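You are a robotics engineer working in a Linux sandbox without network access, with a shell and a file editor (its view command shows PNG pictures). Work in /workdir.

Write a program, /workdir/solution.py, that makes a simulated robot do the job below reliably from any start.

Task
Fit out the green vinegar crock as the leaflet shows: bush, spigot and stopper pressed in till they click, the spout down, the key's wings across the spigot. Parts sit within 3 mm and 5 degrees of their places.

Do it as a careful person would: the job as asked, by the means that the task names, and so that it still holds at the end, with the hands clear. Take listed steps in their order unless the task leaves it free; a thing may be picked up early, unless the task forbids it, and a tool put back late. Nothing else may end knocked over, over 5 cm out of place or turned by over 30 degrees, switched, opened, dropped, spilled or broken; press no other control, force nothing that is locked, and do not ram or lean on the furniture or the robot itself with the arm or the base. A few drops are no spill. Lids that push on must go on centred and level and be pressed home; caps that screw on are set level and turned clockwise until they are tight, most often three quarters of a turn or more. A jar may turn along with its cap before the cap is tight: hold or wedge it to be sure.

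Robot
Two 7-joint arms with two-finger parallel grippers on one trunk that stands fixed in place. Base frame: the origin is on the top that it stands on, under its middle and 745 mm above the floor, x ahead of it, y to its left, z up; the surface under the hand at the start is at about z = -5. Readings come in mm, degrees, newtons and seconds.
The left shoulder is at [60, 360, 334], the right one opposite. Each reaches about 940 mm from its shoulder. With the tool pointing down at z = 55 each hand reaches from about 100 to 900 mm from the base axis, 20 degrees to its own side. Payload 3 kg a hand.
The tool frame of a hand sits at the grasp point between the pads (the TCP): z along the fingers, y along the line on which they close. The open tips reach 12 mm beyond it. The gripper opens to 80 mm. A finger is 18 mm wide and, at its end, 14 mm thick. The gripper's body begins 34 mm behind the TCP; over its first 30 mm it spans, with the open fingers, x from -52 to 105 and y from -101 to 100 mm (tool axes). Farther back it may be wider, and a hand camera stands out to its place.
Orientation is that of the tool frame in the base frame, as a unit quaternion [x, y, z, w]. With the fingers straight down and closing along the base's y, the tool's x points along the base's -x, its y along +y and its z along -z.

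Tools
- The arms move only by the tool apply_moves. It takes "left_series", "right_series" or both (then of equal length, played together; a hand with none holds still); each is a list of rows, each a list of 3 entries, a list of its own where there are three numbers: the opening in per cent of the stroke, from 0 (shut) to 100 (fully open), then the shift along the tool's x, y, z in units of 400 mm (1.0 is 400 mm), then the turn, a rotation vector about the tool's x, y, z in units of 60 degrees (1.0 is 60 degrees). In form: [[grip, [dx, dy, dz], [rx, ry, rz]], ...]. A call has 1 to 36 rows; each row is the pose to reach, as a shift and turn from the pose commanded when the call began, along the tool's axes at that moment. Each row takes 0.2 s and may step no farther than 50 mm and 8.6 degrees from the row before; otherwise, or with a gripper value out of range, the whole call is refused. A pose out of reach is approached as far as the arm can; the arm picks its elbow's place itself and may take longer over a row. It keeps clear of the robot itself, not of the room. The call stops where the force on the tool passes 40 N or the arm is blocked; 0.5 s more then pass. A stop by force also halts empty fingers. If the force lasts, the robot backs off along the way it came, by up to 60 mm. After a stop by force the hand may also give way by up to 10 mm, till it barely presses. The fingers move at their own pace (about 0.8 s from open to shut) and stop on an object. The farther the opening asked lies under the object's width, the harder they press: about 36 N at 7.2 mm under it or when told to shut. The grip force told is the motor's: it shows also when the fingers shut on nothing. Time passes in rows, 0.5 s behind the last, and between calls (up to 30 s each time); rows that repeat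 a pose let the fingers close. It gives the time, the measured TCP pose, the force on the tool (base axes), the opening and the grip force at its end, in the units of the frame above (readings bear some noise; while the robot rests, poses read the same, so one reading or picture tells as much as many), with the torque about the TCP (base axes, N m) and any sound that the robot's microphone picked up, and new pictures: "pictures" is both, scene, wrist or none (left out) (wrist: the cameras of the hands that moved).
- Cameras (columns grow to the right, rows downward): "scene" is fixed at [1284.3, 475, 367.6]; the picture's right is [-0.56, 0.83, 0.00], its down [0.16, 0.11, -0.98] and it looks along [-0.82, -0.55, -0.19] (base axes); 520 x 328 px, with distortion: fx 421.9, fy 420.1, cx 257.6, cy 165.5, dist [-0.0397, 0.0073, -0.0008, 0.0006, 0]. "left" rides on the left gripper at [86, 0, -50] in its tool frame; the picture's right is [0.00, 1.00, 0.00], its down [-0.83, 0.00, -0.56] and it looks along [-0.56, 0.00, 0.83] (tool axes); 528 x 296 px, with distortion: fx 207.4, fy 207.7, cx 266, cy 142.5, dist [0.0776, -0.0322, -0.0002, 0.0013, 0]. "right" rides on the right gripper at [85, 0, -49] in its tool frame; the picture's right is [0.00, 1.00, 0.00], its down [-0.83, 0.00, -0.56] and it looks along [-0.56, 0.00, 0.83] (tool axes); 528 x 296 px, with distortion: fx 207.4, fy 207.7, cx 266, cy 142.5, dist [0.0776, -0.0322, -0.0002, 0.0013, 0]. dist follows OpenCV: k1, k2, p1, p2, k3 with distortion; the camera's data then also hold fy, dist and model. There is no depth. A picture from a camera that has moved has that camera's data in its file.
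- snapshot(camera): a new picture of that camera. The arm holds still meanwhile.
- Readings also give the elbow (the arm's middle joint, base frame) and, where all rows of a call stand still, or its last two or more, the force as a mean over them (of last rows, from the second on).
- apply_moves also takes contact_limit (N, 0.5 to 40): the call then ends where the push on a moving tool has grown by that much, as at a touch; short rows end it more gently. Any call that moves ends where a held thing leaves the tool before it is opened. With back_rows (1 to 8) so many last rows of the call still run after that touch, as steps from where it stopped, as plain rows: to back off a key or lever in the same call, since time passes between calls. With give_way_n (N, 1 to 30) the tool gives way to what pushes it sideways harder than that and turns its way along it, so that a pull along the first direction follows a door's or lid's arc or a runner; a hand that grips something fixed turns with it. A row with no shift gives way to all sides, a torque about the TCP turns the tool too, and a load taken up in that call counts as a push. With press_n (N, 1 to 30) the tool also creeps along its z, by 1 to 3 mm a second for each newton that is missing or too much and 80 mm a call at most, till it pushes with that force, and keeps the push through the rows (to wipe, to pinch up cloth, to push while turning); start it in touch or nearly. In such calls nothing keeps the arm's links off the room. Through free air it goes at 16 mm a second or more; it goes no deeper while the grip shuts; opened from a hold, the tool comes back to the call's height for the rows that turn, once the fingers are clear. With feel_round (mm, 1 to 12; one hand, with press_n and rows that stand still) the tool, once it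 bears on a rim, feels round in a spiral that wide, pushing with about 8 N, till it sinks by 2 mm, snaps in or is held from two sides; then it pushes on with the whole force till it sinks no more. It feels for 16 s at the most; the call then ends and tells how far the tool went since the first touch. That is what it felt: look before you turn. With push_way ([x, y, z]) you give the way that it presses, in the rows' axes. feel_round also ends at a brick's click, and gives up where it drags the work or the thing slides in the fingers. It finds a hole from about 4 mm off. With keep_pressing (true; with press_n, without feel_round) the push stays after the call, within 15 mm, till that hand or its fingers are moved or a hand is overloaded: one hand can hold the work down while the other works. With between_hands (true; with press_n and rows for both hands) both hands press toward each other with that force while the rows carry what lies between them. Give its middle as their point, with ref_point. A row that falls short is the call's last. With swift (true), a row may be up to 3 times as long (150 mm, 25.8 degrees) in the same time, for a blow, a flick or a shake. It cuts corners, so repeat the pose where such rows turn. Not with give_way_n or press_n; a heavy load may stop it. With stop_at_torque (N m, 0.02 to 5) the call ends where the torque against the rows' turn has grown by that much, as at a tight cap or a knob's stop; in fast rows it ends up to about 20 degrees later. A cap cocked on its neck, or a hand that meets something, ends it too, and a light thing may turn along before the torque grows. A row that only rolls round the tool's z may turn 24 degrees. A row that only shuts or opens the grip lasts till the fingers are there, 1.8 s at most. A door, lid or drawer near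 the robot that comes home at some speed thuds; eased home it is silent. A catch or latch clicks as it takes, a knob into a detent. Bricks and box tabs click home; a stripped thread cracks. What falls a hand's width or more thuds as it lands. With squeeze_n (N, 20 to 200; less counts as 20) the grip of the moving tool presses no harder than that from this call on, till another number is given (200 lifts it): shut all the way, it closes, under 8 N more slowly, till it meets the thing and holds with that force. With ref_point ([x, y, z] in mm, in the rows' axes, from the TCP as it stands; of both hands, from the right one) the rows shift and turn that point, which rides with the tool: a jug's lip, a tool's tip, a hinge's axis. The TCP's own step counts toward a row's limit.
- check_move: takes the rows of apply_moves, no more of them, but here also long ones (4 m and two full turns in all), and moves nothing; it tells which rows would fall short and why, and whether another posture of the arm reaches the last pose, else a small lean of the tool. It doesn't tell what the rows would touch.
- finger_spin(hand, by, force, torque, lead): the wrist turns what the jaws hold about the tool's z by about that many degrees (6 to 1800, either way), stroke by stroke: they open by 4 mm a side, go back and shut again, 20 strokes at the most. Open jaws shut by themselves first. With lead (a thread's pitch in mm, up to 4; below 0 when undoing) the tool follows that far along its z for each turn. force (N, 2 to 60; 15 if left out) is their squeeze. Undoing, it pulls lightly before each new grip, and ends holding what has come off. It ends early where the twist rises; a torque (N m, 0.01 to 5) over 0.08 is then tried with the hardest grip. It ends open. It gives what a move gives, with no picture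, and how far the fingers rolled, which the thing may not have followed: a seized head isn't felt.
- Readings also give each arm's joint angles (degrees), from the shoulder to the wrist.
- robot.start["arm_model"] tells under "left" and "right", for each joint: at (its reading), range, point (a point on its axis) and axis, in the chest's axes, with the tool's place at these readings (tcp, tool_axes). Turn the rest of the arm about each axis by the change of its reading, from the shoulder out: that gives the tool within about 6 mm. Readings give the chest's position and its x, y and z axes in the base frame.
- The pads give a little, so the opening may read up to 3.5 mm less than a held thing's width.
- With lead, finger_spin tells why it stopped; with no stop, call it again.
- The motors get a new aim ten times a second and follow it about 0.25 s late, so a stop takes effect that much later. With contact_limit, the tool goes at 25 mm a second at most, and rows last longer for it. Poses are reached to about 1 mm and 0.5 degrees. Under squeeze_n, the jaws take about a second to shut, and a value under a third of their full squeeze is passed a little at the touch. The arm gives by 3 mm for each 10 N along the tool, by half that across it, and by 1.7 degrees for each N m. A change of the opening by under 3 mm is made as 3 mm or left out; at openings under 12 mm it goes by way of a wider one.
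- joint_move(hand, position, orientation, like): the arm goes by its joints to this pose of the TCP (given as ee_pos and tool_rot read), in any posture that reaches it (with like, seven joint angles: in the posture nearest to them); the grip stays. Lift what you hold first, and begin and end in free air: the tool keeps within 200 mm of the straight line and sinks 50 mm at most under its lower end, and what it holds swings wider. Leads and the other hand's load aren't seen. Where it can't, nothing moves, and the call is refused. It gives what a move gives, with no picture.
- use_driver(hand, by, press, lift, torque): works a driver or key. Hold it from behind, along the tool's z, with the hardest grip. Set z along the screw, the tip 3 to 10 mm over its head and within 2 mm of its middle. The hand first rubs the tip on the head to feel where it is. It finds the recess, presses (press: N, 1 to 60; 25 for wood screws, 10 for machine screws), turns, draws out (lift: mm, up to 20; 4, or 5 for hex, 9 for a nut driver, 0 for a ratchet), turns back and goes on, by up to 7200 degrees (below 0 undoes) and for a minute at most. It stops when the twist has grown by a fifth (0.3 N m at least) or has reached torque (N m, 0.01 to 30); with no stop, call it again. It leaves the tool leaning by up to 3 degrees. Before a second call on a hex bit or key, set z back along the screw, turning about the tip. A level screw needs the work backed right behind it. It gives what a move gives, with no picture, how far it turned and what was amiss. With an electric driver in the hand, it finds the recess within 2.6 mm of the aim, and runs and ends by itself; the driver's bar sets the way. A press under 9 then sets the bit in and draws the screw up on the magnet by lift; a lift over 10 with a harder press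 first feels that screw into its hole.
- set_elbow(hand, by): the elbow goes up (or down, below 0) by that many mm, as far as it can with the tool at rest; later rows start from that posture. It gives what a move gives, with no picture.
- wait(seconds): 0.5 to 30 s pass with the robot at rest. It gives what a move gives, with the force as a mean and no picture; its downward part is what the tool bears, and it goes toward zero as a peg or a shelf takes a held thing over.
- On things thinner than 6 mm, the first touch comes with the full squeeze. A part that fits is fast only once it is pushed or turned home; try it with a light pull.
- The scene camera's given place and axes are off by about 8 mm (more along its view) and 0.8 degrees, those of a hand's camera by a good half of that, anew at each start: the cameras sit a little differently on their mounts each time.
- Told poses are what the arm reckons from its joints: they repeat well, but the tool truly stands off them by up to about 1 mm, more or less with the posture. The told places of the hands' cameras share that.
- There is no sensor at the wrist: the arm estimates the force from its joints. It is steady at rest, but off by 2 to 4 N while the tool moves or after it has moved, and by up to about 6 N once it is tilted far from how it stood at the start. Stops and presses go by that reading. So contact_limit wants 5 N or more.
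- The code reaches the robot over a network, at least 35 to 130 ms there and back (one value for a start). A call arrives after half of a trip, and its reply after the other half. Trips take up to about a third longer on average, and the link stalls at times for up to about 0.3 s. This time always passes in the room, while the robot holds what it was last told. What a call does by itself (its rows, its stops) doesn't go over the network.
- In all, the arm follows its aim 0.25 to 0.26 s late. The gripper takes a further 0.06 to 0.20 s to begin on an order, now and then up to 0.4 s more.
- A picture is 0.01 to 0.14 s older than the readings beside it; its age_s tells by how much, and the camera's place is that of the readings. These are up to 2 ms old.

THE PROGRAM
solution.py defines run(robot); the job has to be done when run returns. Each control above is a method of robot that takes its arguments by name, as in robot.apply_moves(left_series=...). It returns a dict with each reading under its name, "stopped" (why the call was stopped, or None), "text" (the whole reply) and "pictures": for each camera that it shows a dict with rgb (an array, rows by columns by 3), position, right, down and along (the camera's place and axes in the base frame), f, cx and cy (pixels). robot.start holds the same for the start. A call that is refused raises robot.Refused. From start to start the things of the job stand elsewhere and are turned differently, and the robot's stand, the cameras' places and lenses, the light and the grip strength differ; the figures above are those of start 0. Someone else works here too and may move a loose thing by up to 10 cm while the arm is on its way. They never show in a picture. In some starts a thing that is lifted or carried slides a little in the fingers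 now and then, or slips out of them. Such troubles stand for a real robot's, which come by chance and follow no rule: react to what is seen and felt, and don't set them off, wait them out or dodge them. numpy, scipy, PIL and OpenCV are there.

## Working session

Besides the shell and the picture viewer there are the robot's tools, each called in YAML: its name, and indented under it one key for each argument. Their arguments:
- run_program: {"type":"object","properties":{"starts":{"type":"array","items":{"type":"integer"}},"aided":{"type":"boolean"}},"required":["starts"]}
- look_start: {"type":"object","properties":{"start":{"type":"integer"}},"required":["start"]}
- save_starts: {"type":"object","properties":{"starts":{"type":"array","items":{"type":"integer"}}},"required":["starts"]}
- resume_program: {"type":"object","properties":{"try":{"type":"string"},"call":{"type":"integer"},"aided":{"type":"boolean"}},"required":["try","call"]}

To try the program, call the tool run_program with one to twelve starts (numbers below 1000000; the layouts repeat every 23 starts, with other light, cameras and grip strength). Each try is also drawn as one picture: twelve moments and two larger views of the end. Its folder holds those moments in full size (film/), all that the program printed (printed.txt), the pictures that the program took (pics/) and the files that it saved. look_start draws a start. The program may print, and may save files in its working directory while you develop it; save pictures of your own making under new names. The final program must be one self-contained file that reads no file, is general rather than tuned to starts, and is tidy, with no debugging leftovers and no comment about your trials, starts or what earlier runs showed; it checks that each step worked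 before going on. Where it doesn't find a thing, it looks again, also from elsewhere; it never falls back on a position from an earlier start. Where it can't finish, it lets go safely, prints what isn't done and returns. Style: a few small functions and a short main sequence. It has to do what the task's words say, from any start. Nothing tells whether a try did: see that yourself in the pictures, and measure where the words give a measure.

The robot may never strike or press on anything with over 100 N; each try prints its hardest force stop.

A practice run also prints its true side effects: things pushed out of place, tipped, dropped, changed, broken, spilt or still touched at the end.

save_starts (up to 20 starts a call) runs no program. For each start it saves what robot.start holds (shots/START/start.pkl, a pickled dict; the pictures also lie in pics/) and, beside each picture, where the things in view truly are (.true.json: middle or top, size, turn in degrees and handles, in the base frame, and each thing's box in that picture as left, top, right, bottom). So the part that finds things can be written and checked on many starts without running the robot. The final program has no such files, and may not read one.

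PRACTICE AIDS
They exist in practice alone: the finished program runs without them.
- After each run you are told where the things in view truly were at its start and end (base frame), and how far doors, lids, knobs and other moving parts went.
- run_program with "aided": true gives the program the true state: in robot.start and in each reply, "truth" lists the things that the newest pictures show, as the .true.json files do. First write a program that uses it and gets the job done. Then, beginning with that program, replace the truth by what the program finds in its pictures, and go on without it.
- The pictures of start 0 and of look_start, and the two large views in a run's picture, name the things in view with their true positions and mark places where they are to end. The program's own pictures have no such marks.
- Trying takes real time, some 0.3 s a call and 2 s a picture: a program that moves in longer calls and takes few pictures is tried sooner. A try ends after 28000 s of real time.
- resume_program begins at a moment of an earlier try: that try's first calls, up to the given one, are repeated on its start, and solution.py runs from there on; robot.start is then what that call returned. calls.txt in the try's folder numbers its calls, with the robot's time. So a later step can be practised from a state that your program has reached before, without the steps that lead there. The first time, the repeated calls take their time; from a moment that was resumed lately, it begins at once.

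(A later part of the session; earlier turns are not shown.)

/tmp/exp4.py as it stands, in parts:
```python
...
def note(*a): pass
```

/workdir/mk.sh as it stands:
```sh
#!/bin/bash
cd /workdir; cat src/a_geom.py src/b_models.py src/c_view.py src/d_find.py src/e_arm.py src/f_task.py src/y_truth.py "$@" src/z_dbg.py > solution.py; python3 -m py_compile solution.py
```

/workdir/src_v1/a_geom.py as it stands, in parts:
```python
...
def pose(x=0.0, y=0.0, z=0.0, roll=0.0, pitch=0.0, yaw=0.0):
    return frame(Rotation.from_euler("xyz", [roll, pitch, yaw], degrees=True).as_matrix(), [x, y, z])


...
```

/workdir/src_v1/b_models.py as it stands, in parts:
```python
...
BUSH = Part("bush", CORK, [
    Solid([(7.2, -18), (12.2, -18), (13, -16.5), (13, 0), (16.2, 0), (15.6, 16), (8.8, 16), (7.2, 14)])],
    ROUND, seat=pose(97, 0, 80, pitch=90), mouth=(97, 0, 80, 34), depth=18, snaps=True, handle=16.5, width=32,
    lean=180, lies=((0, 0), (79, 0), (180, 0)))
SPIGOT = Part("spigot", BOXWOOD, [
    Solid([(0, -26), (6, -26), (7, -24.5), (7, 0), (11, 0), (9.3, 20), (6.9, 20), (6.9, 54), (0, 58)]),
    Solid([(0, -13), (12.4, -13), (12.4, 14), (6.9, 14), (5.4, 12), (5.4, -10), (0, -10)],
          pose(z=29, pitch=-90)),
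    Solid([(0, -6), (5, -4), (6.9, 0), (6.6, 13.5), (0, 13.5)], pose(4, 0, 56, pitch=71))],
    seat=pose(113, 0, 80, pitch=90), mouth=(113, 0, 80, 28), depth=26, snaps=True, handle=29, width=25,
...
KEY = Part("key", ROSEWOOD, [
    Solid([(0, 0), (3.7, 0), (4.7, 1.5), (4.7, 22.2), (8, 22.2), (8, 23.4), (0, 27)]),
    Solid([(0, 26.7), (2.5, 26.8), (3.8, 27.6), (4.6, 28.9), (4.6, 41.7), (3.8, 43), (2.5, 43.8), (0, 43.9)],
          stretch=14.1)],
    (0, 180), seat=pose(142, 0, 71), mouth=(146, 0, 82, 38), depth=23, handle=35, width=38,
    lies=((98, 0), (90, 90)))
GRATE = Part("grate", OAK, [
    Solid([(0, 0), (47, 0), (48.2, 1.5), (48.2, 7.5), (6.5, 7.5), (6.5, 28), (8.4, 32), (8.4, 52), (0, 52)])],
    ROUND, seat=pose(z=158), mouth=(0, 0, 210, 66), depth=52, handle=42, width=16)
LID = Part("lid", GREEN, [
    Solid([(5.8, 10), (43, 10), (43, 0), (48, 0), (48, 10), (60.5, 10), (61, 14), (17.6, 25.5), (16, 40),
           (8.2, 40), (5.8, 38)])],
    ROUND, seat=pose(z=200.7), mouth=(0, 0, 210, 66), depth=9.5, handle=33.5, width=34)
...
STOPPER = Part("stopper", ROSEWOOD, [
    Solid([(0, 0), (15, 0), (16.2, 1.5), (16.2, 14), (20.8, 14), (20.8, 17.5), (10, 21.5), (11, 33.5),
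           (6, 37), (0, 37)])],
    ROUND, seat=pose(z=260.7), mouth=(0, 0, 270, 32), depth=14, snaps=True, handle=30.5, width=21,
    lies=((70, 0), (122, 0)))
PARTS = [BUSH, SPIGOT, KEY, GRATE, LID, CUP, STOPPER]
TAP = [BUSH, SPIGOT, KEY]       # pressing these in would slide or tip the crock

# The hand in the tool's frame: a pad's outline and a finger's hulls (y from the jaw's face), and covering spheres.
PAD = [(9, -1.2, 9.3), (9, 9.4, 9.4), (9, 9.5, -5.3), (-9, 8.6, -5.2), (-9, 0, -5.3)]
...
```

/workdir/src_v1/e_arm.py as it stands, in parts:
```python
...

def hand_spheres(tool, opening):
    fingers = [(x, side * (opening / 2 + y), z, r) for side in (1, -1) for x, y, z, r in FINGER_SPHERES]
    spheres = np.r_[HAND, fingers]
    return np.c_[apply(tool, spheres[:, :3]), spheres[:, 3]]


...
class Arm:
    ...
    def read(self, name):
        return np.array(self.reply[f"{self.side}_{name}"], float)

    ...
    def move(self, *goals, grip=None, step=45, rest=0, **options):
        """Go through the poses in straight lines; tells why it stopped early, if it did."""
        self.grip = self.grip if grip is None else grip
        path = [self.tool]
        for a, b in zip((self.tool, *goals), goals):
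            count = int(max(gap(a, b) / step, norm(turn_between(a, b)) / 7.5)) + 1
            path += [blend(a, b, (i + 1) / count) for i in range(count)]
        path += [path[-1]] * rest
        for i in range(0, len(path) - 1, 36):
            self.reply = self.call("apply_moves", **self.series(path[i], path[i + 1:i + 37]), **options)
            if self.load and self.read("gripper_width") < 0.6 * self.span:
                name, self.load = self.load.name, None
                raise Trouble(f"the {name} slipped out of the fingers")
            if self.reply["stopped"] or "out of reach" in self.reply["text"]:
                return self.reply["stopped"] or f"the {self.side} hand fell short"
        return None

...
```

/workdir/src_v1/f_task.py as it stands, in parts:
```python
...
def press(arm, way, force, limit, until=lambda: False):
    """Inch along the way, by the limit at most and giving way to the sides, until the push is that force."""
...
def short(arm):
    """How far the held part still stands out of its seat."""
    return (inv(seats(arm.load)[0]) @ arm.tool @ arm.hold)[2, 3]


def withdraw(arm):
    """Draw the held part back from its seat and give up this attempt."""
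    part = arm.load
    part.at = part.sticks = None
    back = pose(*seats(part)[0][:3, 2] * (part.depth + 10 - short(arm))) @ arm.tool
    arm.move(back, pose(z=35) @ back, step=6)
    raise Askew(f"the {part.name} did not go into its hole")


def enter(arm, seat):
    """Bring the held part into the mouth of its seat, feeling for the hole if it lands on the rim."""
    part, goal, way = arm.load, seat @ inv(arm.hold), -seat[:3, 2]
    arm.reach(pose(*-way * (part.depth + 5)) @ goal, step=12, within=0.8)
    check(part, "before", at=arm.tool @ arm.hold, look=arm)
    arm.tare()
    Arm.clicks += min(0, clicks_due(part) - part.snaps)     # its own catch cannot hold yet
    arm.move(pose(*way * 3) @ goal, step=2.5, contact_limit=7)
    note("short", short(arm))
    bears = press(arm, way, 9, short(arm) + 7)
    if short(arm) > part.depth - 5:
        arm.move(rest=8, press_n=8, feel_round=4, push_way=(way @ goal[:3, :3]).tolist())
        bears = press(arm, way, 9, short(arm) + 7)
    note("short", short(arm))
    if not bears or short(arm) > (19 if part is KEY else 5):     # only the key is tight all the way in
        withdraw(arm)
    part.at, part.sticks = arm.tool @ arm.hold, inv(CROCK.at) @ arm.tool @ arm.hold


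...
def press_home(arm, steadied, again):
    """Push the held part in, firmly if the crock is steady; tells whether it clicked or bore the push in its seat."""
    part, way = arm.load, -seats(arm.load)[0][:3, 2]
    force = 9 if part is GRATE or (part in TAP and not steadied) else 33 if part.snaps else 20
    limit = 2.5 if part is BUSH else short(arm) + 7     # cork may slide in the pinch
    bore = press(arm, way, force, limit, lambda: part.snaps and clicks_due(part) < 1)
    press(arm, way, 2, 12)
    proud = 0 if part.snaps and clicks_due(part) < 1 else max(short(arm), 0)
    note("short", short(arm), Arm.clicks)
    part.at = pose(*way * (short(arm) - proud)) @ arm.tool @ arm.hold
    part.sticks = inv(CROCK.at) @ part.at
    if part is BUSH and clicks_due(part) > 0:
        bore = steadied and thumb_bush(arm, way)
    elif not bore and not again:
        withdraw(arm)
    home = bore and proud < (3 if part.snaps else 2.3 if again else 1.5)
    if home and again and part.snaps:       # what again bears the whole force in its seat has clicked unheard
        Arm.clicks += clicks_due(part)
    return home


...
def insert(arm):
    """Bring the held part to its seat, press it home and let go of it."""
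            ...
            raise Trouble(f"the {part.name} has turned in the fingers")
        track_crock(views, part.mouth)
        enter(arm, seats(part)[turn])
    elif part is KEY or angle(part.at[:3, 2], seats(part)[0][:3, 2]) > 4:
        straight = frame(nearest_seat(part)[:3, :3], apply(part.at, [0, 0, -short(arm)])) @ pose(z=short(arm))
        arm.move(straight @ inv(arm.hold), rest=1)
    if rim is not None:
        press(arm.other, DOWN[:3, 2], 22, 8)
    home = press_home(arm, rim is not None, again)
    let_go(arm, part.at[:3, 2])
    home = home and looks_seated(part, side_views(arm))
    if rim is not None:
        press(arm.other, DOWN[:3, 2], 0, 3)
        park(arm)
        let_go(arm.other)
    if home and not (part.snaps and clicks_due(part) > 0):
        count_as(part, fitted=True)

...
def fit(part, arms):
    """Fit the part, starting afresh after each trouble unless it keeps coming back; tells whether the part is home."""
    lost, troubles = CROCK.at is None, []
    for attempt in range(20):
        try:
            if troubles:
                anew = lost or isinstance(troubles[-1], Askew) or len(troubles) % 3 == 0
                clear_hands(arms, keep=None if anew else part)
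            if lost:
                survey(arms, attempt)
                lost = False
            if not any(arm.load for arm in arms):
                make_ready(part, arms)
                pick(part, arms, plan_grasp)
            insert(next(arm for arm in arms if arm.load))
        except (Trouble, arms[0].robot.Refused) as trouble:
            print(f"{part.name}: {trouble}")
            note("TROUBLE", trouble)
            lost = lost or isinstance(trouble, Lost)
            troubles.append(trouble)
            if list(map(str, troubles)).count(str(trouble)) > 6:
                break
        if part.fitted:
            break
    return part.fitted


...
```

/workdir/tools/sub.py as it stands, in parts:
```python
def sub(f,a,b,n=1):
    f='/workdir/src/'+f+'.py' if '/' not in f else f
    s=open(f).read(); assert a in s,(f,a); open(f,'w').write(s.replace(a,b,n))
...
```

```bash
cd /workdir && cat tools/sub.py && python3 - <<'E'
import sys; sys.path.insert(0,'tools')
from sub import sub
f='src/f_task.py'
sub('src/b_models.py','TAP = [BUSH, SPIGOT, KEY]       # pressing these in would slide or tip the crock\n','TAP = [BUSH, SPIGOT, KEY]       # pressing these in would slide or tip the crock\nDISCS = [GRATE, LID]            # these only rest on the stoneware, and are not pressed against it\n')
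sub(f,'''def withdraw(arm):''','''def laid_in(arm):
    """Whether the held part is a disc that is so far down in the crock's mouth that it can be let go."""
    return arm.load in DISCS and short(arm) < 3.5


def withdraw(arm):''')
sub(f,'''    arm.move(pose(*way * 3) @ goal, step=2.5, contact_limit=7)
    note("short", short(arm))
    bears = press(arm, way, 9, short(arm) + 7)
''','''    arm.move(pose(*way * (-2.3 if part in DISCS else 3)) @ goal, step=2.5, contact_limit=7)
    note("short", short(arm))
    bears = press(arm, way, 9, short(arm) + 7, lambda: laid_in(arm))
''')
sub(f,'''        bears = press(arm, way, 9, short(arm) + 7)
''','''        bears = press(arm, way, 9, short(arm) + 7, lambda: laid_in(arm))
''')
sub(f,'''    force = 9 if part is GRATE or (part in TAP and not steadied) else 33 if part.snaps else 20
''','''    force = (33 if part.snaps else 20) if steadied or part is STOPPER else 9
''')
sub(f,'''    home = press_home(arm, rim is not None, again)
''','''    home = (laid_in(arm) and not again) or press_home(arm, rim is not None, again)
''')
sub(f,'''            if list(map(str, troubles)).count(str(trouble)) > 6:
''','''            if isinstance(trouble, Breakage) or list(map(str, troubles)).count(str(trouble)) > 6:
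''')
e='src/e_arm.py'
sub(e,'''def hand_spheres(''','''class Breakage(Trouble):
    """There is no use in going on."""


def hand_spheres(''')
sub(e,'''            if self.load and self.read("gripper_width") < 0.6 * self.span:
''','''            if "crash" in self.reply["text"]:
                raise Breakage("something was heard to break")
            if self.load and self.read("gripper_width") < 0.6 * self.span:
''')
E
grep -h "heard" runs/0[3-5]*/log.txt | grep -o "heard: [a-z, ]*" | sort | uniq -c | sort -rn | head -20; ./mk.sh
```

```text
def sub(f,a,b,n=1):
    f='/workdir/src/'+f+'.py' if '/' not in f else f
    s=open(f).read(); assert a in s,(f,a); open(f,'w').write(s.replace(a,b,n))
def swap(f,start,end,new):
    f='/workdir/src/'+f+'.py' if '/' not in f else f
    s=open(f).read(); a=s.index(start); b=s.index(end,a+1) if end else len(s); open(f,'w').write(s[:a]+new+s[b:])
    190 heard: snap
      6 heard: thud 
      3 heard: pop
      2 heard: thud
      2 heard: snap 
      1 heard: snapheard
```

run_program:
  starts: [81,82,85,86,87,88,89,90,91,92,93,94]
  aided: true

```text
start 81: the program ran to its end; ended at 763 s after 440 calls; force stops 0; side effects: none; picture: runs/062_start81/film.png
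truly, at the start (base frame, mm): spigot key middle [703.0, 177.0, 31.0], turned -99.0 degrees; round wooden grate middle [387.0, -326.0, 35.0], turned 119.0 degrees; stoneware lid middle [543.0, 241.0, 29.0], turned -104.0 degrees; filling cup middle [374.0, -453.0, 41.0], turned -17.0 degrees; cork bush middle [505.0, -266.0, 31.0], turned 78.0 degrees; boxwood spigot middle [599.0, 133.0, 38.0], turned 78.0 degrees; knobbed stopper middle [356.0, -159.0, 28.0], turned -39.0 degrees
truly, at the end (base frame, mm): spigot key middle [563.0, -71.0, 103.0], turned -99.0 degrees; stoneware lid middle [422.0, -45.0, 230.0], turned -53.0 degrees; filling cup middle [422.0, -45.0, 252.0], turned -28.0 degrees; cork bush middle [518.0, -63.0, 89.0], turned 79.0 degrees; boxwood spigot middle [555.0, -70.0, 86.0], turned 79.0 degrees; knobbed stopper middle [422.0, -45.0, 289.0], turned 41.0 degrees
truly, parts that move: brown carton left bottom flap turns from 90 (shut) to 0 (open) degrees: 0 at the start, 0 to 0 on the way, 0 at the end; brown carton front bottom flap turns from 90 (shut) to 0 (open) degrees: 0 at the start, 0 to 0 on the way, 0 at the end; brown carton back bottom flap turns from 90 (shut) to 0 (open) degrees: 0 at the start, 0 to 0 on the way, 0 at the end

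start 82: the program ran to its end; ended at 831 s after 454 calls; force stops 0; side effects: none; picture: runs/062_start82/film.png
truly, at the start (base frame, mm): spigot key middle [710.0, 346.0, 34.0], turned 51.0 degrees; round wooden grate middle [521.0, -418.0, 38.0], turned -52.0 degrees; stoneware lid middle [503.0, 440.0, 32.0], turned 54.0 degrees; filling cup middle [307.0, -262.0, 44.0], turned 36.0 degrees; cork bush middle [539.0, -189.0, 34.0], turned 82.0 degrees; boxwood spigot middle [603.0, 216.0, 40.0], turned 82.0 degrees; knobbed stopper middle [388.0, 185.0, 30.0], turned -7.0 degrees; stoneware crock middle [450.0, 25.0, 117.0], turned 82.0 degrees; leaflet middle [252.0, 373.0, 132.0], turned 87.0 degrees; crock parts board middle [510.0, 17.0, 22.0], turned 82.0 degrees
truly, at the end (base frame, mm): spigot key middle [582.0, 7.0, 106.0], turned -96.0 degrees; stoneware lid middle [441.0, 26.0, 233.0], turned -134.0 degrees; filling cup middle [442.0, 26.0, 255.0], turned -30.0 degrees; cork bush middle [537.0, 13.0, 92.0], turned 82.0 degrees; boxwood spigot middle [574.0, 8.0, 88.0], turned 82.0 degrees; knobbed stopper middle [442.0, 26.0, 291.0], turned -134.0 degrees; leaflet middle [252.0, 373.0, 132.0], turned 87.0 degrees
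truly, parts that move: brown carton left bottom flap turns from 90 (shut) to 0 (open) degrees: 0 at the start, 0 to 0 on the way, 0 at the end; brown carton front bottom flap turns from 90 (shut) to 0 (open) degrees: 0 at the start, 0 to 0 on the way, 0 at the end; brown carton back bottom flap turns from 90 (shut) to 0 (open) degrees: 0 at the start, 0 to 0 on the way, 0 at the end

start 85: the program ran to its end; ended at 744 s after 446 calls; force stops 0; side effects: none; picture: runs/062_start85/film.png
truly, at the start (base frame, mm): spigot key middle [619.0, 411.0, 30.0], turned 129.0 degrees; round wooden grate middle [58.0, -114.0, 34.0], turned -129.0 degrees; stoneware lid middle [700.0, 323.0, 28.0], turned -109.0 degrees; filling cup middle [241.0, -210.0, 40.0], turned -118.0 degrees; cork bush middle [318.0, -136.0, 30.0], turned 52.0 degrees; boxwood spigot middle [578.0, 181.0, 36.0], turned 52.0 degrees; knobbed stopper middle [424.0, 280.0, 26.0], turned 12.0 degrees; leaflet middle [364.0, 516.0, 128.0], turned 52.0 degrees; stoneware crock middle [349.0, 93.0, 113.0], turned 52.0 degrees; crock parts board middle [396.0, 56.0, 18.0], turned 52.0 degrees
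truly, at the end (base frame, mm): spigot key middle [454.0, 12.0, 102.0], turned 53.0 degrees; stoneware lid middle [342.0, 101.0, 229.0], turned -162.0 degrees; filling cup middle [342.0, 101.0, 251.0], turned 114.0 degrees; cork bush middle [418.0, 40.0, 88.0], turned 52.0 degrees; boxwood spigot middle [448.0, 17.0, 84.0], turned 52.0 degrees; knobbed stopper middle [342.0, 101.0, 287.0], turned 4.0 degrees; leaflet middle [364.0, 516.0, 128.0], turned 52.0 degrees
truly, parts that move: brown carton left bottom flap turns from 90 (shut) to 0 (open) degrees: 0 at the start, 0 to 0 on the way, 0 at the end; brown carton front bottom flap turns from 90 (shut) to 0 (open) degrees: 0 at the start, 0 to 0 on the way, 0 at the end; brown carton back bottom flap turns from 90 (shut) to 0 (open) degrees: 0 at the start, 0 to 0 on the way, 0 at the end; brown carton right bottom flap turns from 90 (shut) to 0 (open) degrees: -0 at the start, -0 to -0 on the way, -0 at the end

start 86: the program ran to its end; ended at 756 s after 422 calls; force stops 0; side effects: none; picture: runs/062_start86/film.png
truly, at the start (base frame, mm): spigot key middle [609.0, 131.0, 27.0], turned -134.0 degrees; round wooden grate middle [427.0, -481.0, 31.0], turned 126.0 degrees; stoneware lid middle [437.0, 204.0, 25.0], turned -128.0 degrees; filling cup middle [381.0, -619.0, 37.0], turned -56.0 degrees; cork bush middle [541.0, -417.0, 27.0], turned 87.0 degrees; boxwood spigot middle [576.0, -8.0, 33.0], turned 86.0 degrees; knobbed stopper middle [402.0, 2.0, 23.0], turned -20.0 degrees; stoneware crock middle [436.0, -210.0, 110.0], turned 86.0 degrees; crock parts board middle [497.0, -214.0, 15.0], turned 86.0 degrees
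truly, at the end (base frame, mm): spigot key middle [568.0, -219.0, 98.0], turned -94.0 degrees; stoneware lid middle [426.0, -212.0, 226.0], turned -15.0 degrees; filling cup middle [426.0, -211.0, 248.0], turned 1.0 degrees; cork bush middle [522.0, -217.0, 85.0], turned 86.0 degrees; boxwood spigot middle [560.0, -219.0, 81.0], turned 86.0 degrees; knobbed stopper middle [369.0, -126.0, 26.0], turned -41.0 degrees
truly, parts that move: brown carton left bottom flap turns from 90 (shut) to 0 (open) degrees: 0 at the start, 0 to 0 on the way, 0 at the end; brown carton front bottom flap turns from 90 (shut) to 0 (open) degrees: 0 at the start, 0 to 0 on the way, 0 at the end; brown carton back bottom flap turns from 90 (shut) to 0 (open) degrees: 0 at the start, 0 to 0 on the way, 0 at the end; brown carton right bottom flap turns from 90 (shut) to 0 (open) degrees: -0 at the start, -0 to -0 on the way, -0 at the end
stopper: the stopper slipped out of the fingers
stopper: no hand can take the stopper as it lies
stopper: no hand can take the stopper as it lies
stopper: no hand can take the stopper as it lies
stopper: no hand can take the stopper as it lies
stopper: no hand can take the stopper as it lies
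stopper: no hand can take the stopper as it lies
stopper: no hand can take the stopper as it lies
Not fitted: stopper

start 87: the program ran to its end; ended at 914 s after 502 calls; force stops 0; side effects: none; picture: runs/062_start87/film.png
truly, at the start (base frame, mm): spigot key middle [437.0, 75.0, 33.0], turned 145.0 degrees; round wooden grate middle [272.0, -543.0, 37.0], turned 129.0 degrees; stoneware lid middle [451.0, 205.0, 31.0], turned -44.0 degrees; filling cup middle [412.0, -404.0, 43.0], turned 3.0 degrees; cork bush middle [478.0, -374.0, 33.0], turned 78.0 degrees; boxwood spigot middle [575.0, 24.0, 40.0], turned 78.0 degrees; knobbed stopper middle [420.0, -32.0, 30.0], turned -6.0 degrees; stoneware crock middle [406.0, -154.0, 116.0], turned 78.0 degrees; crock parts board middle [465.0, -167.0, 22.0], turned 78.0 degrees
truly, at the end (base frame, mm): spigot key middle [535.0, -186.0, 105.0], turned 77.0 degrees; stoneware lid middle [396.0, -152.0, 232.0], turned 3.0 degrees; filling cup middle [396.0, -151.0, 254.0], turned 1.0 degrees; cork bush middle [491.0, -175.0, 91.0], turned 77.0 degrees; boxwood spigot middle [527.0, -184.0, 88.0], turned 77.0 degrees; knobbed stopper middle [396.0, -151.0, 291.0], turned -76.0 degrees
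truly, parts that move: brown carton left bottom flap turns from 90 (shut) to 0 (open) degrees: 0 at the start, 0 to 0 on the way, 0 at the end; brown carton front bottom flap turns from 90 (shut) to 0 (open) degrees: 0 at the start, 0 to 0 on the way, 0 at the end; brown carton back bottom flap turns from 90 (shut) to 0 (open) degrees: 0 at the start, 0 to 0 on the way, 0 at the end; brown carton right bottom flap turns from 90 (shut) to 0 (open) degrees: -0 at the start, -0 to -0 on the way, -0 at the end
spigot: the spigot slipped out of the fingers
lid: the lid did not go into its hole

start 88: the program ran to its end; ended at 718 s after 424 calls; force stops 0; side effects: none; picture: runs/062_start88/film.png
truly, at the start (base frame, mm): spigot key middle [671.0, 126.0, 29.0], turned -138.0 degrees; round wooden grate middle [106.0, -225.0, 33.0], turned -48.0 degrees; stoneware lid middle [681.0, 248.0, 27.0], turned 40.0 degrees; filling cup middle [199.0, -264.0, 39.0], turned 178.0 degrees; cork bush middle [339.0, -185.0, 29.0], turned 41.0 degrees; boxwood spigot middle [653.0, 79.0, 35.0], turned 41.0 degrees; knobbed stopper middle [482.0, 149.0, 25.0], turned -101.0 degrees; stoneware crock middle [411.0, 35.0, 112.0], turned 41.0 degrees; leaflet middle [384.0, 425.0, 127.0], turned 34.0 degrees; crock parts board middle [451.0, -10.0, 17.0], turned 41.0 degrees
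truly, at the end (base frame, mm): spigot key middle [496.0, -66.0, 101.0], turned -140.0 degrees; stoneware lid middle [404.0, 43.0, 228.0], turned 21.0 degrees; filling cup middle [404.0, 44.0, 250.0], turned 129.0 degrees; cork bush middle [467.0, -32.0, 87.0], turned 40.0 degrees; boxwood spigot middle [491.0, -60.0, 83.0], turned 40.0 degrees; knobbed stopper middle [404.0, 44.0, 286.0], turned -90.0 degrees; leaflet middle [384.0, 425.0, 127.0], turned 34.0 degrees
grate: the grate has turned in the fingers

start 89: the program ran to its end; ended at 872 s after 498 calls; force stops 0; side effects: none; picture: runs/062_start89/film.png
truly, at the start (base frame, mm): spigot key middle [572.0, 322.0, 28.0], turned -109.0 degrees; round wooden grate middle [230.0, -77.0, 32.0], turned -172.0 degrees; stoneware lid middle [729.0, 350.0, 26.0], turned -104.0 degrees; filling cup middle [238.0, -313.0, 38.0], turned 149.0 degrees; cork bush middle [332.0, -153.0, 28.0], turned 41.0 degrees; boxwood spigot middle [649.0, 107.0, 35.0], turned 41.0 degrees; knobbed stopper middle [519.0, 264.0, 25.0], turned -34.0 degrees; leaflet middle [411.0, 436.0, 127.0], turned 56.0 degrees; stoneware crock middle [407.0, 66.0, 111.0], turned 41.0 degrees; crock parts board middle [446.0, 20.0, 17.0], turned 41.0 degrees
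truly, at the end (base frame, mm): spigot key middle [494.0, -34.0, 100.0], turned -140.0 degrees; stoneware lid middle [401.0, 75.0, 227.0], turned -154.0 degrees; filling cup middle [400.0, 76.0, 249.0], turned 129.0 degrees; cork bush middle [464.0, 0.0, 86.0], turned 41.0 degrees; boxwood spigot middle [489.0, -28.0, 83.0], turned 41.0 degrees; knobbed stopper middle [400.0, 76.0, 286.0], turned -84.0 degrees; leaflet middle [411.0, 436.0, 127.0], turned 56.0 degrees
truly, parts that move: brown carton left bottom flap turns from 90 (shut) to 0 (open) degrees: 0 at the start, 0 to 0 on the way, 0 at the end; brown carton front bottom flap turns from 90 (shut) to 0 (open) degrees: 0 at the start, 0 to 0 on the way, 0 at the end; brown carton back bottom flap turns from 90 (shut) to 0 (open) degrees: 0 at the start, 0 to 0 on the way, 0 at the end; brown carton right bottom flap turns from 90 (shut) to 0 (open) degrees: -0 at the start, -0 to -0 on the way, -0 at the end
spigot: the crock is not where it was

start 90: the program ran to its end; ended at 806 s after 452 calls; force stops 0; side effects: none; picture: runs/062_start90/film.png
truly, at the start (base frame, mm): spigot key middle [773.0, 118.0, 25.0], turned -159.0 degrees; round wooden grate middle [155.0, -90.0, 29.0], turned -107.0 degrees; stoneware lid middle [763.0, 269.0, 23.0], turned -100.0 degrees; filling cup middle [246.0, -328.0, 35.0], turned -28.0 degrees; cork bush middle [336.0, -177.0, 25.0], turned 44.0 degrees; boxwood spigot middle [638.0, 101.0, 31.0], turned 44.0 degrees; knobbed stopper middle [496.0, 126.0, 21.0], turned -33.0 degrees; leaflet middle [397.0, 474.0, 123.0], turned 30.0 degrees; stoneware crock middle [399.0, 47.0, 108.0], turned 44.0 degrees
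truly, at the end (base frame, mm): spigot key middle [492.0, -49.0, 97.0], turned 44.0 degrees; stoneware lid middle [393.0, 54.0, 224.0], turned 91.0 degrees; filling cup middle [393.0, 54.0, 246.0], turned -74.0 degrees; cork bush middle [460.0, -16.0, 83.0], turned 44.0 degrees; boxwood spigot middle [486.0, -43.0, 79.0], turned 44.0 degrees; knobbed stopper middle [393.0, 54.0, 282.0], turned -79.0 degrees; leaflet middle [397.0, 474.0, 123.0], turned 30.0 degrees
truly, parts that move: brown carton left bottom flap turns from 90 (shut) to 0 (open) degrees: 0 at the start, 0 to 0 on the way, 0 at the end; brown carton front bottom flap turns from 90 (shut) to 0 (open) degrees: 0 at the start, 0 to 0 on the way, 0 at the end; brown carton back bottom flap turns from 90 (shut) to 0 (open) degrees: 0 at the start, 0 to 0 on the way, 0 at the end; brown carton right bottom flap turns from 90 (shut) to 0 (open) degrees: -0 at the start, -0 to -0 on the way, -0 at the end
spigot: the spigot did not go into its hole

start 91: the program ran to its end; ended at 1835 s after 1119 calls; force stops 0; side effects: none; picture: runs/062_start91/film.png
truly, at the start (base frame, mm): spigot key middle [691.0, 236.0, 31.0], turned -109.0 degrees; round wooden grate middle [456.0, -517.0, 35.0], turned 45.0 degrees; stoneware lid middle [524.0, 267.0, 29.0], turned 164.0 degrees; filling cup middle [419.0, -394.0, 41.0], turned -122.0 degrees; cork bush middle [483.0, -289.0, 31.0], turned 77.0 degrees; boxwood spigot middle [587.0, 108.0, 38.0], turned 77.0 degrees; knobbed stopper middle [447.0, 84.0, 28.0], turned 22.0 degrees; leaflet middle [206.0, 248.0, 130.0], turned 74.0 degrees; stoneware crock middle [415.0, -67.0, 114.0], turned 77.0 degrees
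truly, at the end (base frame, mm): spigot key middle [546.0, -97.0, 103.0], turned -102.0 degrees; stoneware lid middle [406.0, -66.0, 230.0], turned -148.0 degrees; filling cup middle [419.0, -395.0, 41.0], turned -122.0 degrees; cork bush middle [501.0, -87.0, 89.0], turned 77.0 degrees; boxwood spigot middle [538.0, -96.0, 86.0], turned 77.0 degrees; knobbed stopper middle [447.0, 84.0, 28.0], turned 22.0 degrees
lid: the lid slipped out of the fingers
lid: the lid is not in sight
lid: the lid is not in sight
lid: the lid is not in sight
lid: the lid is not in sight
lid: the lid is not in sight
lid: the lid is not in sight
lid: the lid is not in sight
Not fitted: lid, cup, stopper

start 92: the program ran to its end; ended at 750 s after 432 calls; force stops 0; side effects: none; picture: runs/062_start92/film.png
truly, at the start (base frame, mm): spigot key middle [576.0, 303.0, 28.0], turned 93.0 degrees; round wooden grate middle [306.0, -332.0, 32.0], turned 91.0 degrees; stoneware lid middle [466.0, 279.0, 26.0], turned -28.0 degrees; filling cup middle [474.0, -417.0, 38.0], turned -120.0 degrees; cork bush middle [518.0, -313.0, 28.0], turned 81.0 degrees; boxwood spigot middle [591.0, 90.0, 34.0], turned 81.0 degrees; knobbed stopper middle [367.0, 80.0, 24.0], turned 140.0 degrees; stoneware crock middle [433.0, -98.0, 111.0], turned 81.0 degrees; crock parts board middle [493.0, -107.0, 16.0], turned 81.0 degrees; leaflet middle [223.0, 199.0, 126.0], turned 78.0 degrees
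truly, at the end (base frame, mm): spigot key middle [564.0, -116.0, 100.0], turned 83.0 degrees; stoneware lid middle [423.0, -95.0, 227.0], turned 24.0 degrees; filling cup middle [423.0, -95.0, 249.0], turned -98.0 degrees; cork bush middle [520.0, -110.0, 86.0], turned 81.0 degrees; boxwood spigot middle [557.0, -116.0, 82.0], turned 81.0 degrees; knobbed stopper middle [423.0, -95.0, 285.0], turned -138.0 degrees
truly, parts that move: brown carton left bottom flap turns from 90 (shut) to 0 (open) degrees: 0 at the start, 0 to 0 on the way, 0 at the end; brown carton front bottom flap turns from 90 (shut) to 0 (open) degrees: 0 at the start, 0 to 0 on the way, 0 at the end; brown carton back bottom flap turns from 90 (shut) to 0 (open) degrees: 0 at the start, 0 to 0 on the way, 0 at the end; brown carton right bottom flap turns from 90 (shut) to 0 (open) degrees: -0 at the start, -0 to -0 on the way, -0 at the end

start 93: the program ran to its end; ended at 916 s after 502 calls; force stops 0; side effects: none; picture: runs/062_start93/film.png
truly, at the start (base frame, mm): spigot key middle [590.0, 341.0, 28.0], turned 74.0 degrees; round wooden grate middle [508.0, -417.0, 32.0], turned 69.0 degrees; stoneware lid middle [468.0, 340.0, 26.0], turned 82.0 degrees; filling cup middle [619.0, -312.0, 38.0], turned 158.0 degrees; cork bush middle [560.0, -252.0, 28.0], turned 83.0 degrees; boxwood spigot middle [622.0, 153.0, 35.0], turned 83.0 degrees; knobbed stopper middle [465.0, 94.0, 24.0], turned 118.0 degrees; stoneware crock middle [469.0, -39.0, 111.0], turned 83.0 degrees; leaflet middle [225.0, 283.0, 127.0], turned 80.0 degrees; crock parts board middle [529.0, -47.0, 16.0], turned 83.0 degrees
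truly, at the end (base frame, mm): spigot key middle [601.0, -56.0, 100.0], turned 84.0 degrees; stoneware lid middle [460.0, -38.0, 227.0], turned 104.0 degrees; filling cup middle [459.0, -38.0, 249.0], turned 152.0 degrees; cork bush middle [557.0, -51.0, 86.0], turned 83.0 degrees; boxwood spigot middle [594.0, -56.0, 83.0], turned 83.0 degrees; knobbed stopper middle [459.0, -38.0, 285.0], turned 51.0 degrees

start 94: the program ran to its end; ended at 862 s after 479 calls; force stops 0; side effects: none; picture: runs/062_start94/film.png
truly, at the start (base frame, mm): spigot key middle [703.0, 221.0, 34.0], turned 36.0 degrees; round wooden grate middle [298.0, -404.0, 38.0], turned 151.0 degrees; stoneware lid middle [580.0, 282.0, 32.0], turned -126.0 degrees; filling cup middle [568.0, -386.0, 44.0], turned 22.0 degrees; cork bush middle [527.0, -267.0, 34.0], turned 78.0 degrees; boxwood spigot middle [620.0, 132.0, 41.0], turned 78.0 degrees; knobbed stopper middle [410.0, 133.0, 30.0], turned -89.0 degrees; stoneware crock middle [453.0, -48.0, 117.0], turned 78.0 degrees; leaflet middle [280.0, 242.0, 132.0], turned 80.0 degrees
truly, at the end (base frame, mm): spigot key middle [583.0, -75.0, 106.0], turned -102.0 degrees; stoneware lid middle [444.0, -46.0, 233.0], turned 102.0 degrees; filling cup middle [445.0, -46.0, 255.0], turned 39.0 degrees; cork bush middle [538.0, -66.0, 92.0], turned 78.0 degrees; boxwood spigot middle [575.0, -74.0, 88.0], turned 78.0 degrees; knobbed stopper middle [445.0, -46.0, 291.0], turned -71.0 degrees
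truly, parts that move: brown carton left bottom flap turns from 90 (shut) to 0 (open) degrees: 0 at the start, 0 to 0 on the way, 0 at the end; brown carton front bottom flap turns from 90 (shut) to 0 (open) degrees: 0 at the start, 0 to 0 on the way, 0 at the end; brown carton back bottom flap turns from 90 (shut) to 0 (open) degrees: 0 at the start, 0 to 0 on the way, 0 at the end; brown carton right bottom flap turns from 90 (shut) to 0 (open) degrees: -0 at the start, -0 to -0 on the way, -0 at the end
```

```bash
cd /workdir; sh_() { awk -v P=$2 '/# =====/{p=$3} p==P' runs/062_start$1/log.txt | grep -v "check_move\|snapshot" | sed 's/q=\[[^]]*\]//; s/(the readings.*//; s/apply_moves //; s/the commanded pose.*//' | cut -c1-190 | head -$3; }; echo == 91; sh_ 91 lid 45 | tail -30; echo == 87; sh_ 87 lid 48 | tail -32
```

```text
== 91
323 left {} t=583.7 p=[524.9, 267.3, 121.1] F=[-2.1, 0.4, 0.1] w=79.6/0.0  
# track lid 0.1 0.07
# CHECK hover lid none
# travel left 1 0 0.8 (80, (0, 0, 0, 0, 0, 0, 0))
325 left {} t=588.4 p=[553.4, 283.7, 182.7] F=[-1.0, 0.8, 0.8] w=79.6/0.1  
326 left {} t=589.6 p=[568.4, 258.1, 183.2] F=[0.0, 1.2, -0.3] w=79.6/0.1  
328 left {} t=591.0 p=[537.9, 309.7, 181.9] F=[-1.5, 0.9, 0.4] w=79.6/0.0  
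330 left {} t=592.1 p=[554.2, 283.5, 183.5] F=[-1.1, 0.8, 0.7] w=79.6/0.1  
# find lid 1.6
# stereo 0.81 1.63
# CHECK search lid err [ 0.   1.2 -0.6] tilt 0
# cost 90.63
# plan lid left 5.0 plan_grasp 34 True
# travel left 1 0 0.8 (80, (0, 0, 0, 0, 0, 0, 0))
332 left {} t=599.3 p=[450.4, 246.9, 119.5] F=[-0.2, 0.7, 1.1] w=79.6/0.1  
333 left {} t=600.5 p=[449.8, 217.1, 119.4] F=[-0.6, 0.6, 0.4] w=79.6/0.0  
335 left {} t=601.9 p=[450.9, 277.2, 118.7] F=[-0.4, -0.9, 1.1] w=79.6/0.0  
337 left {} t=603.0 p=[450.3, 246.9, 120.2] F=[-0.1, 1.4, 0.6] w=79.6/0.1  
# track lid 0.94 0.68
# CHECK hover lid err [ 0.5  0.2 -0.3] tilt 0
338 left {} t=605.1 p=[450.2, 246.5, 79.9] F=[-0.6, 0.1, -1.0] w=57.6/0.0  
# track lid 0.88 0.61
# CHECK near lid err [ 0.5  0.2 -0.2] tilt 0
340 left {'contact_limit': 8} t=608.8 p=[451.1, 245.9, 45.6] F=[-0.9, 0.5, 0.7] w=46.8/0.0  
341 left {'squeeze_n': 60} t=610.6 p=[451.0, 245.9, 45.6] F=[-2.0, 0.3, 1.6] w=33.8/38.8  
# slid 3.5 [ 0.06 -0.37 -0.89] [-0.14 -0.42  0.01] 0.62 0.62
343 left {} t=613.2 p=[450.9, 246.3, 95.3] F=[0.5, 0.4, -2.8] w=33.8/39.0  
# travel left 3 0 1.4 (80, (0, -12, 0, 0, 0, 0, 0))
345 left {} t=616.8 p=[406.2, -65.1, 301.8] F=[0.0, 1.3, -1.6] w=32.8/33.8  
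346 left {} t=618.0 p=[428.5, -85.4, 301.1] F=[-0.4, 0.8, -2.7] w=32.8/33.9  
== 87
# CHECK near lid err [0.7 0.3 0.2] tilt 0
348 left {'contact_limit': 8} t=648.2 p=[451.6, 204.4, 47.6] F=[0.8, -0.5, 3.0] w=46.5/0.0  
349 left {'squeeze_n': 60} t=650.0 p=[451.5, 204.4, 47.7] F=[0.8, -0.9, 2.9] w=35.0/34.3  
# slid 3.5 [ 0.2  -0.08 -0.69] [-0.07 -0.37  0.01] 0.55 0.55
351 left {} t=652.6 p=[451.7, 204.1, 97.4] F=[1.0, 0.3, -2.2] w=35.0/33.7  
# travel left 3 0 1.4 (80, (0, -12, 0, 0, 0, 0, 0))
353 left {} t=656.7 p=[399.4, -151.3, 303.7] F=[0.0, 1.3, -2.2] w=35.0/34.5  
354 left {} t=657.7 p=[398.1, -151.8, 303.2] F=[-1.3, 1.4, -2.3] w=35.0/34.2  
355 left {} t=658.9 p=[407.3, -180.1, 303.1] F=[-0.1, 0.9, -1.2] w=35.0/34.2  
357 left {} t=660.3 p=[388.3, -123.3, 303.1] F=[0.8, -1.7, -0.9] w=35.0/34.1  
359 left {} t=661.3 p=[397.7, -152.0, 303.1] F=[0.8, 1.2, -2.8] w=34.5/34.1  
# slid 1.8 [-0.21  0.25 -0.25] [ 0.03 -0.1  -0.  ] 0.55 0.55
# CHECK aim crock err [-1.8  0.6  0.5] yaw 0.2 tilt 90 0.75 [-0.63  0.31  0.64]
360 left {} t=665.3 p=[397.8, -151.6, 263.9] F=[0.2, -1.6, -0.4] w=34.2/34.1  
361 left {} t=666.3 p=[396.4, -152.2, 262.7] F=[-0.2, 0.1, -0.9] w=34.2/33.9  
362 left {} t=667.3 p=[397.1, -151.6, 262.8] F=[-1.0, 0.3, -1.0] w=34.2/34.4  
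# CHECK before lid err [0.2 0.5 5.3] tilt 0
364 left {'contact_limit': 7} t=668.9 p=[397.1, -151.7, 253.6] F=[0.5, -0.7, 4.6] w=34.2/33.8  
# short 4.84
365 left {} t=670.1 p=[397.1, -151.7, 253.6] F=[-0.1, 0.3, 7.0] w=34.2/34.1  
# press 9 1.0 1 [ 0.9 -0.   0. ]
366 left {'press_n': 8, 'feel_round': 4, 'push_way': [0.09, 0.0, 1.0]} t=686.8 p=[400.8, -158.3, 254.4] F=[-4.2, 9.6, 8.9] w=34.0/33.8  the left tool went since the first touch: [3.7, -6.3, 
# press 9 -0.9 0 [-3.2  9.3 -0. ]
# short 5.64
367 left {} t=689.2 p=[401.0, -158.9, 300.2] F=[0.2, -0.5, -4.3] w=33.5/34.2  
# TROUBLE the lid did not go into its hole
# travel left 3 0 1.4 (80, (0, -12, 0, 0, 0, 0, 0))
369 left {} t=693.3 p=[451.4, 204.4, 83.4] F=[-0.1, -0.9, -1.1] w=33.5/33.7  
370 left {'contact_limit': 5} t=697.0 p=[451.6, 204.0, 55.8] F=[0.1, 0.2, -0.2] w=33.5/34.1  stopped in row 16 (left hand): the force on the tool changed by as much as was asked; 
371 left {} t=698.6 p=[451.7, 204.0, 55.8] F=[0.0, -0.1, 1.2] w=46.5/0.1  
372 left {'contact_limit': 11} t=701.1 p=[452.4, 204.1, 81.3] F=[0.7, 0.8, 0.5] w=46.5/0.1  
373 left {} t=702.3 p=[451.1, 204.1, 105.5] F=[0.9, -0.6, -0.3] w=46.5/0.0  
```

```bash
cd /workdir; sh_() { awk -v P=$2 '/# =====/{p=$3} p==P' runs/062_start$1/log.txt | grep -v "check_move\|snapshot" | sed 's/q=\[[^]]*\]//; s/(the readings.*//; s/apply_moves //; s/the commanded pose.*//' | cut -c1-190 | grep -m1 -B$3 -A$4 TROUBLE; }; echo == 89; sh_ 89 spigot 42 1; echo == 90; sh_ 90 spigot 22 1; echo == 86; sh_ 86 stopper 8 16
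```

```text
== 89
# ===== spigot
# cost 295.1
# cost 295.1
# plan spigot right 65.0 plan_grasp 25 True
# travel left 1 0 0.8 (80, (0, 0, 0, 0, 0, 0, 0))
103 left {} t=207.9 p=[440.2, 576.3, 429.4] F=[0.3, -0.3, 0.1] w=79.4/0.0  
# travel right 1 0 0.8 (80, (0, 0, 0, 0, 0, 0, 0))
105 right {} t=213.8 p=[657.9, 101.9, 113.7] F=[0.7, 0.0, -0.4] w=80.0/0.1  
106 right {} t=214.8 p=[656.8, 102.7, 115.4] F=[-1.0, 0.0, -1.3] w=80.0/0.1  
107 right {} t=216.0 p=[634.4, 82.1, 115.4] F=[0.3, 0.4, 1.7] w=80.0/0.0  
109 right {} t=217.4 p=[679.1, 123.2, 114.6] F=[-0.7, 0.5, 0.8] w=80.0/0.2  
111 right {} t=218.5 p=[656.5, 102.3, 116.5] F=[0.0, 0.4, -0.7] w=80.0/0.2  
# track spigot 0.85 0.64
# CHECK hover spigot err [ 3.1 -4.6  1.5] yaw -0.2 tilt 90
112 right {} t=220.6 p=[658.9, 95.5, 76.6] F=[-0.2, -0.1, 0.5] w=49.0/0.1  
# track spigot 0.86 0.76
# CHECK near spigot err [ 3.2 -4.7  1.5] yaw -0.1 tilt 90
114 right {'contact_limit': 8} t=224.1 p=[658.3, 95.3, 41.9] F=[-0.4, -0.8, 0.5] w=37.8/0.1  
115 right {'squeeze_n': 60} t=225.9 p=[658.2, 95.3, 42.0] F=[-0.4, -0.9, 0.7] w=24.2/39.2  
# slid 3.5 [ 1.29  0.33 -0.34] [0.35 0.31 0.66] 0.66 0.66
117 right {} t=228.4 p=[658.4, 95.0, 92.6] F=[0.6, -0.9, 0.3] w=24.2/38.5  
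# travel right 1 0 0.8 (80, (0, 0, 0, 0, 0, 0, 0))
119 right {} t=231.7 p=[524.3, -72.1, 134.5] F=[0.0, 0.3, 0.2] w=24.2/38.9  
# travel left 1 0 0.8 (80, (0, 0, 0, 0, 0, 0, 0))
121 left {} t=238.2 p=[352.6, 57.2, 255.3] F=[0.9, 1.3, 0.6] w=40.6/0.0  
# CHECK rim crock err [ 5.2 -1.7  0.4] yaw 0.4 tilt 90 0.22 [ 0.86  4.33 -1.49]
# TROUBLE the crock is not where it was
123 left {} t=239.8 p=[352.6, 57.3, 255.3] F=[0.9, 1.3, 0.7] w=40.6/0.1  
== 90
143 left {} t=275.9 p=[339.4, 40.2, 203.7] F=[0.4, -0.1, 4.5] w=10.9/38.9  
144 left {} t=277.1 p=[339.4, 40.2, 203.7] F=[-4.6, 2.0, 10.9] w=10.9/39.8  
145 left {} t=278.3 p=[339.5, 40.2, 203.7] F=[-5.8, 3.5, 13.8] w=10.9/38.8  
146 left {} t=279.4 p=[339.5, 40.2, 203.7] F=[-6.6, 4.6, 17.3] w=10.9/38.9  
147 left {} t=280.6 p=[339.5, 40.2, 203.7] F=[-4.4, 2.4, 20.7] w=10.9/39.2  
148 left {} t=281.8 p=[339.5, 40.2, 203.7] F=[-5.0, 3.1, 23.6] w=10.9/38.6  
# press 22 0.3 6 [0.2 4.4 0. ]
149 right {} t=282.9 p=[491.9, -49.8, 87.0] F=[2.7, -6.5, -0.1] w=23.7/38.4  
150 right {} t=284.1 p=[491.8, -49.6, 87.4] F=[4.0, -9.1, 0.3] w=23.7/39.0  
151 right {} t=285.3 p=[491.5, -49.4, 88.0] F=[4.5, -11.3, 1.3] w=23.7/39.0  
152 right {} t=286.4 p=[491.3, -49.2, 88.5] F=[6.3, -13.5, 2.8] w=23.7/39.4  
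153 right {} t=287.6 p=[491.1, -48.7, 89.4] F=[7.8, -12.9, 3.8] w=23.7/39.1  
154 right {} t=288.8 p=[491.1, -48.5, 89.5] F=[7.2, -16.3, 6.1] w=23.7/38.6  
155 right {} t=289.9 p=[490.3, -48.1, 90.9] F=[8.6, -15.7, 6.2] w=23.7/39.1  
156 right {} t=291.1 p=[481.8, -40.0, 86.9] F=[-2.5, 2.3, 0.3] w=23.5/38.8  
# press 33 34.01 8 [ 0.49  0.46 -0.4 ]
157 right {} t=292.2 p=[481.8, -40.0, 87.1] F=[-2.6, 2.4, 0.1] w=23.5/38.4  
158 right {} t=293.4 p=[480.7, -39.2, 87.3] F=[-2.9, 1.7, -0.4] w=23.5/39.5  
159 right {} t=294.6 p=[480.7, -38.2, 87.0] F=[-2.8, 1.1, -0.5] w=23.5/39.2  
# press 2 2.34 3 [-0.27 -0.25 -1.2 ]
# short -17.52 1
160 right {} t=298.1 p=[516.9, -77.8, 122.1] F=[-2.4, 0.8, -0.8] w=23.5/39.0  
# TROUBLE the spigot did not go into its hole
161 left {} t=300.3 p=[339.5, 40.3, 203.6] F=[1.6, -0.8, 1.9] w=23.8/0.0  
== 86
# track stopper 0.82 0.6
# CHECK near stopper err [0.5 0.3 1.4] tilt 0
396 right {'contact_limit': 8} t=708.7 p=[402.5, 2.8, 40.9] F=[0.8, -2.2, 1.5] w=33.8/0.1  
397 right {'squeeze_n': 60} t=710.7 p=[402.5, 2.8, 40.9] F=[0.8, -2.2, 1.6] w=20.9/42.8  
# slid 3.5 [ 0.49 -0.09  0.38] [0.03 0.57 0.01] 0.62 0.62
399 right {} t=713.2 p=[402.5, 2.4, 90.7] F=[1.4, 0.7, 2.5] w=20.9/42.9  
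# travel right 1 0 1.4 (80, (0, -12, 0, 0, 0, 0, 0))
401 right {} t=715.1 p=[460.2, -69.8, 238.6] F=[2.6, -1.0, 2.5] w=0.0/33.4  heard: thud | stopped in row 6 (right hand): the held thing left the tool; 
# TROUBLE the stopper slipped out of the fingers
402 right {} t=716.7 p=[460.2, -69.7, 238.6] F=[2.3, -0.9, 2.8] w=12.9/0.1  
403 right {'contact_limit': 11} t=719.3 p=[459.9, -70.0, 264.0] F=[0.4, -1.8, 1.9] w=12.9/0.0  
404 right {} t=720.5 p=[460.2, -69.5, 288.8] F=[1.7, -0.7, 1.3] w=12.9/0.0  
405 right {} t=722.2 p=[460.2, -69.5, 288.7] F=[1.8, -0.7, 1.3] w=80.2/0.0  
# travel right 1 0 0.8 (80, (0, 0, 0, 0, 0, 0, 0))
407 right {} t=727.0 p=[439.7, -575.9, 429.7] F=[0.4, 1.6, 0.7] w=80.2/0.0  
408 joint_move right {'hand': 'right', 'position': [439.89, -575.87, 430.0], 'like': [-39.1, -22.48, 8.13, 127.39, 3.22, 74.91, -32.44], 'orientation': [0.0, 1.0, 0.0, 0.0]} t=728.5 p=[440.0
# travel left 1 0 0.8 (80, (0, 0, 0, 0, 0, 0, 0))
410 left {} t=734.5 p=[416.7, 30.1, 176.9] F=[0.1, 0.8, 0.1] w=80.2/0.1  
411 left {} t=735.8 p=[443.5, 15.3, 177.2] F=[-0.6, 0.3, -0.8] w=80.2/0.0  
413 left {} t=737.3 p=[390.8, 45.2, 176.8] F=[1.0, -0.4, -0.1] w=80.2/0.0  
415 left {} t=738.5 p=[416.6, 29.8, 176.8] F=[-0.4, 0.9, 0.9] w=80.2/0.0  
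# find stopper 1.49
# stereo 0.78 1.47
# CHECK search stopper err [2.3 1.8 0.4] tilt 68
# cost inf
```

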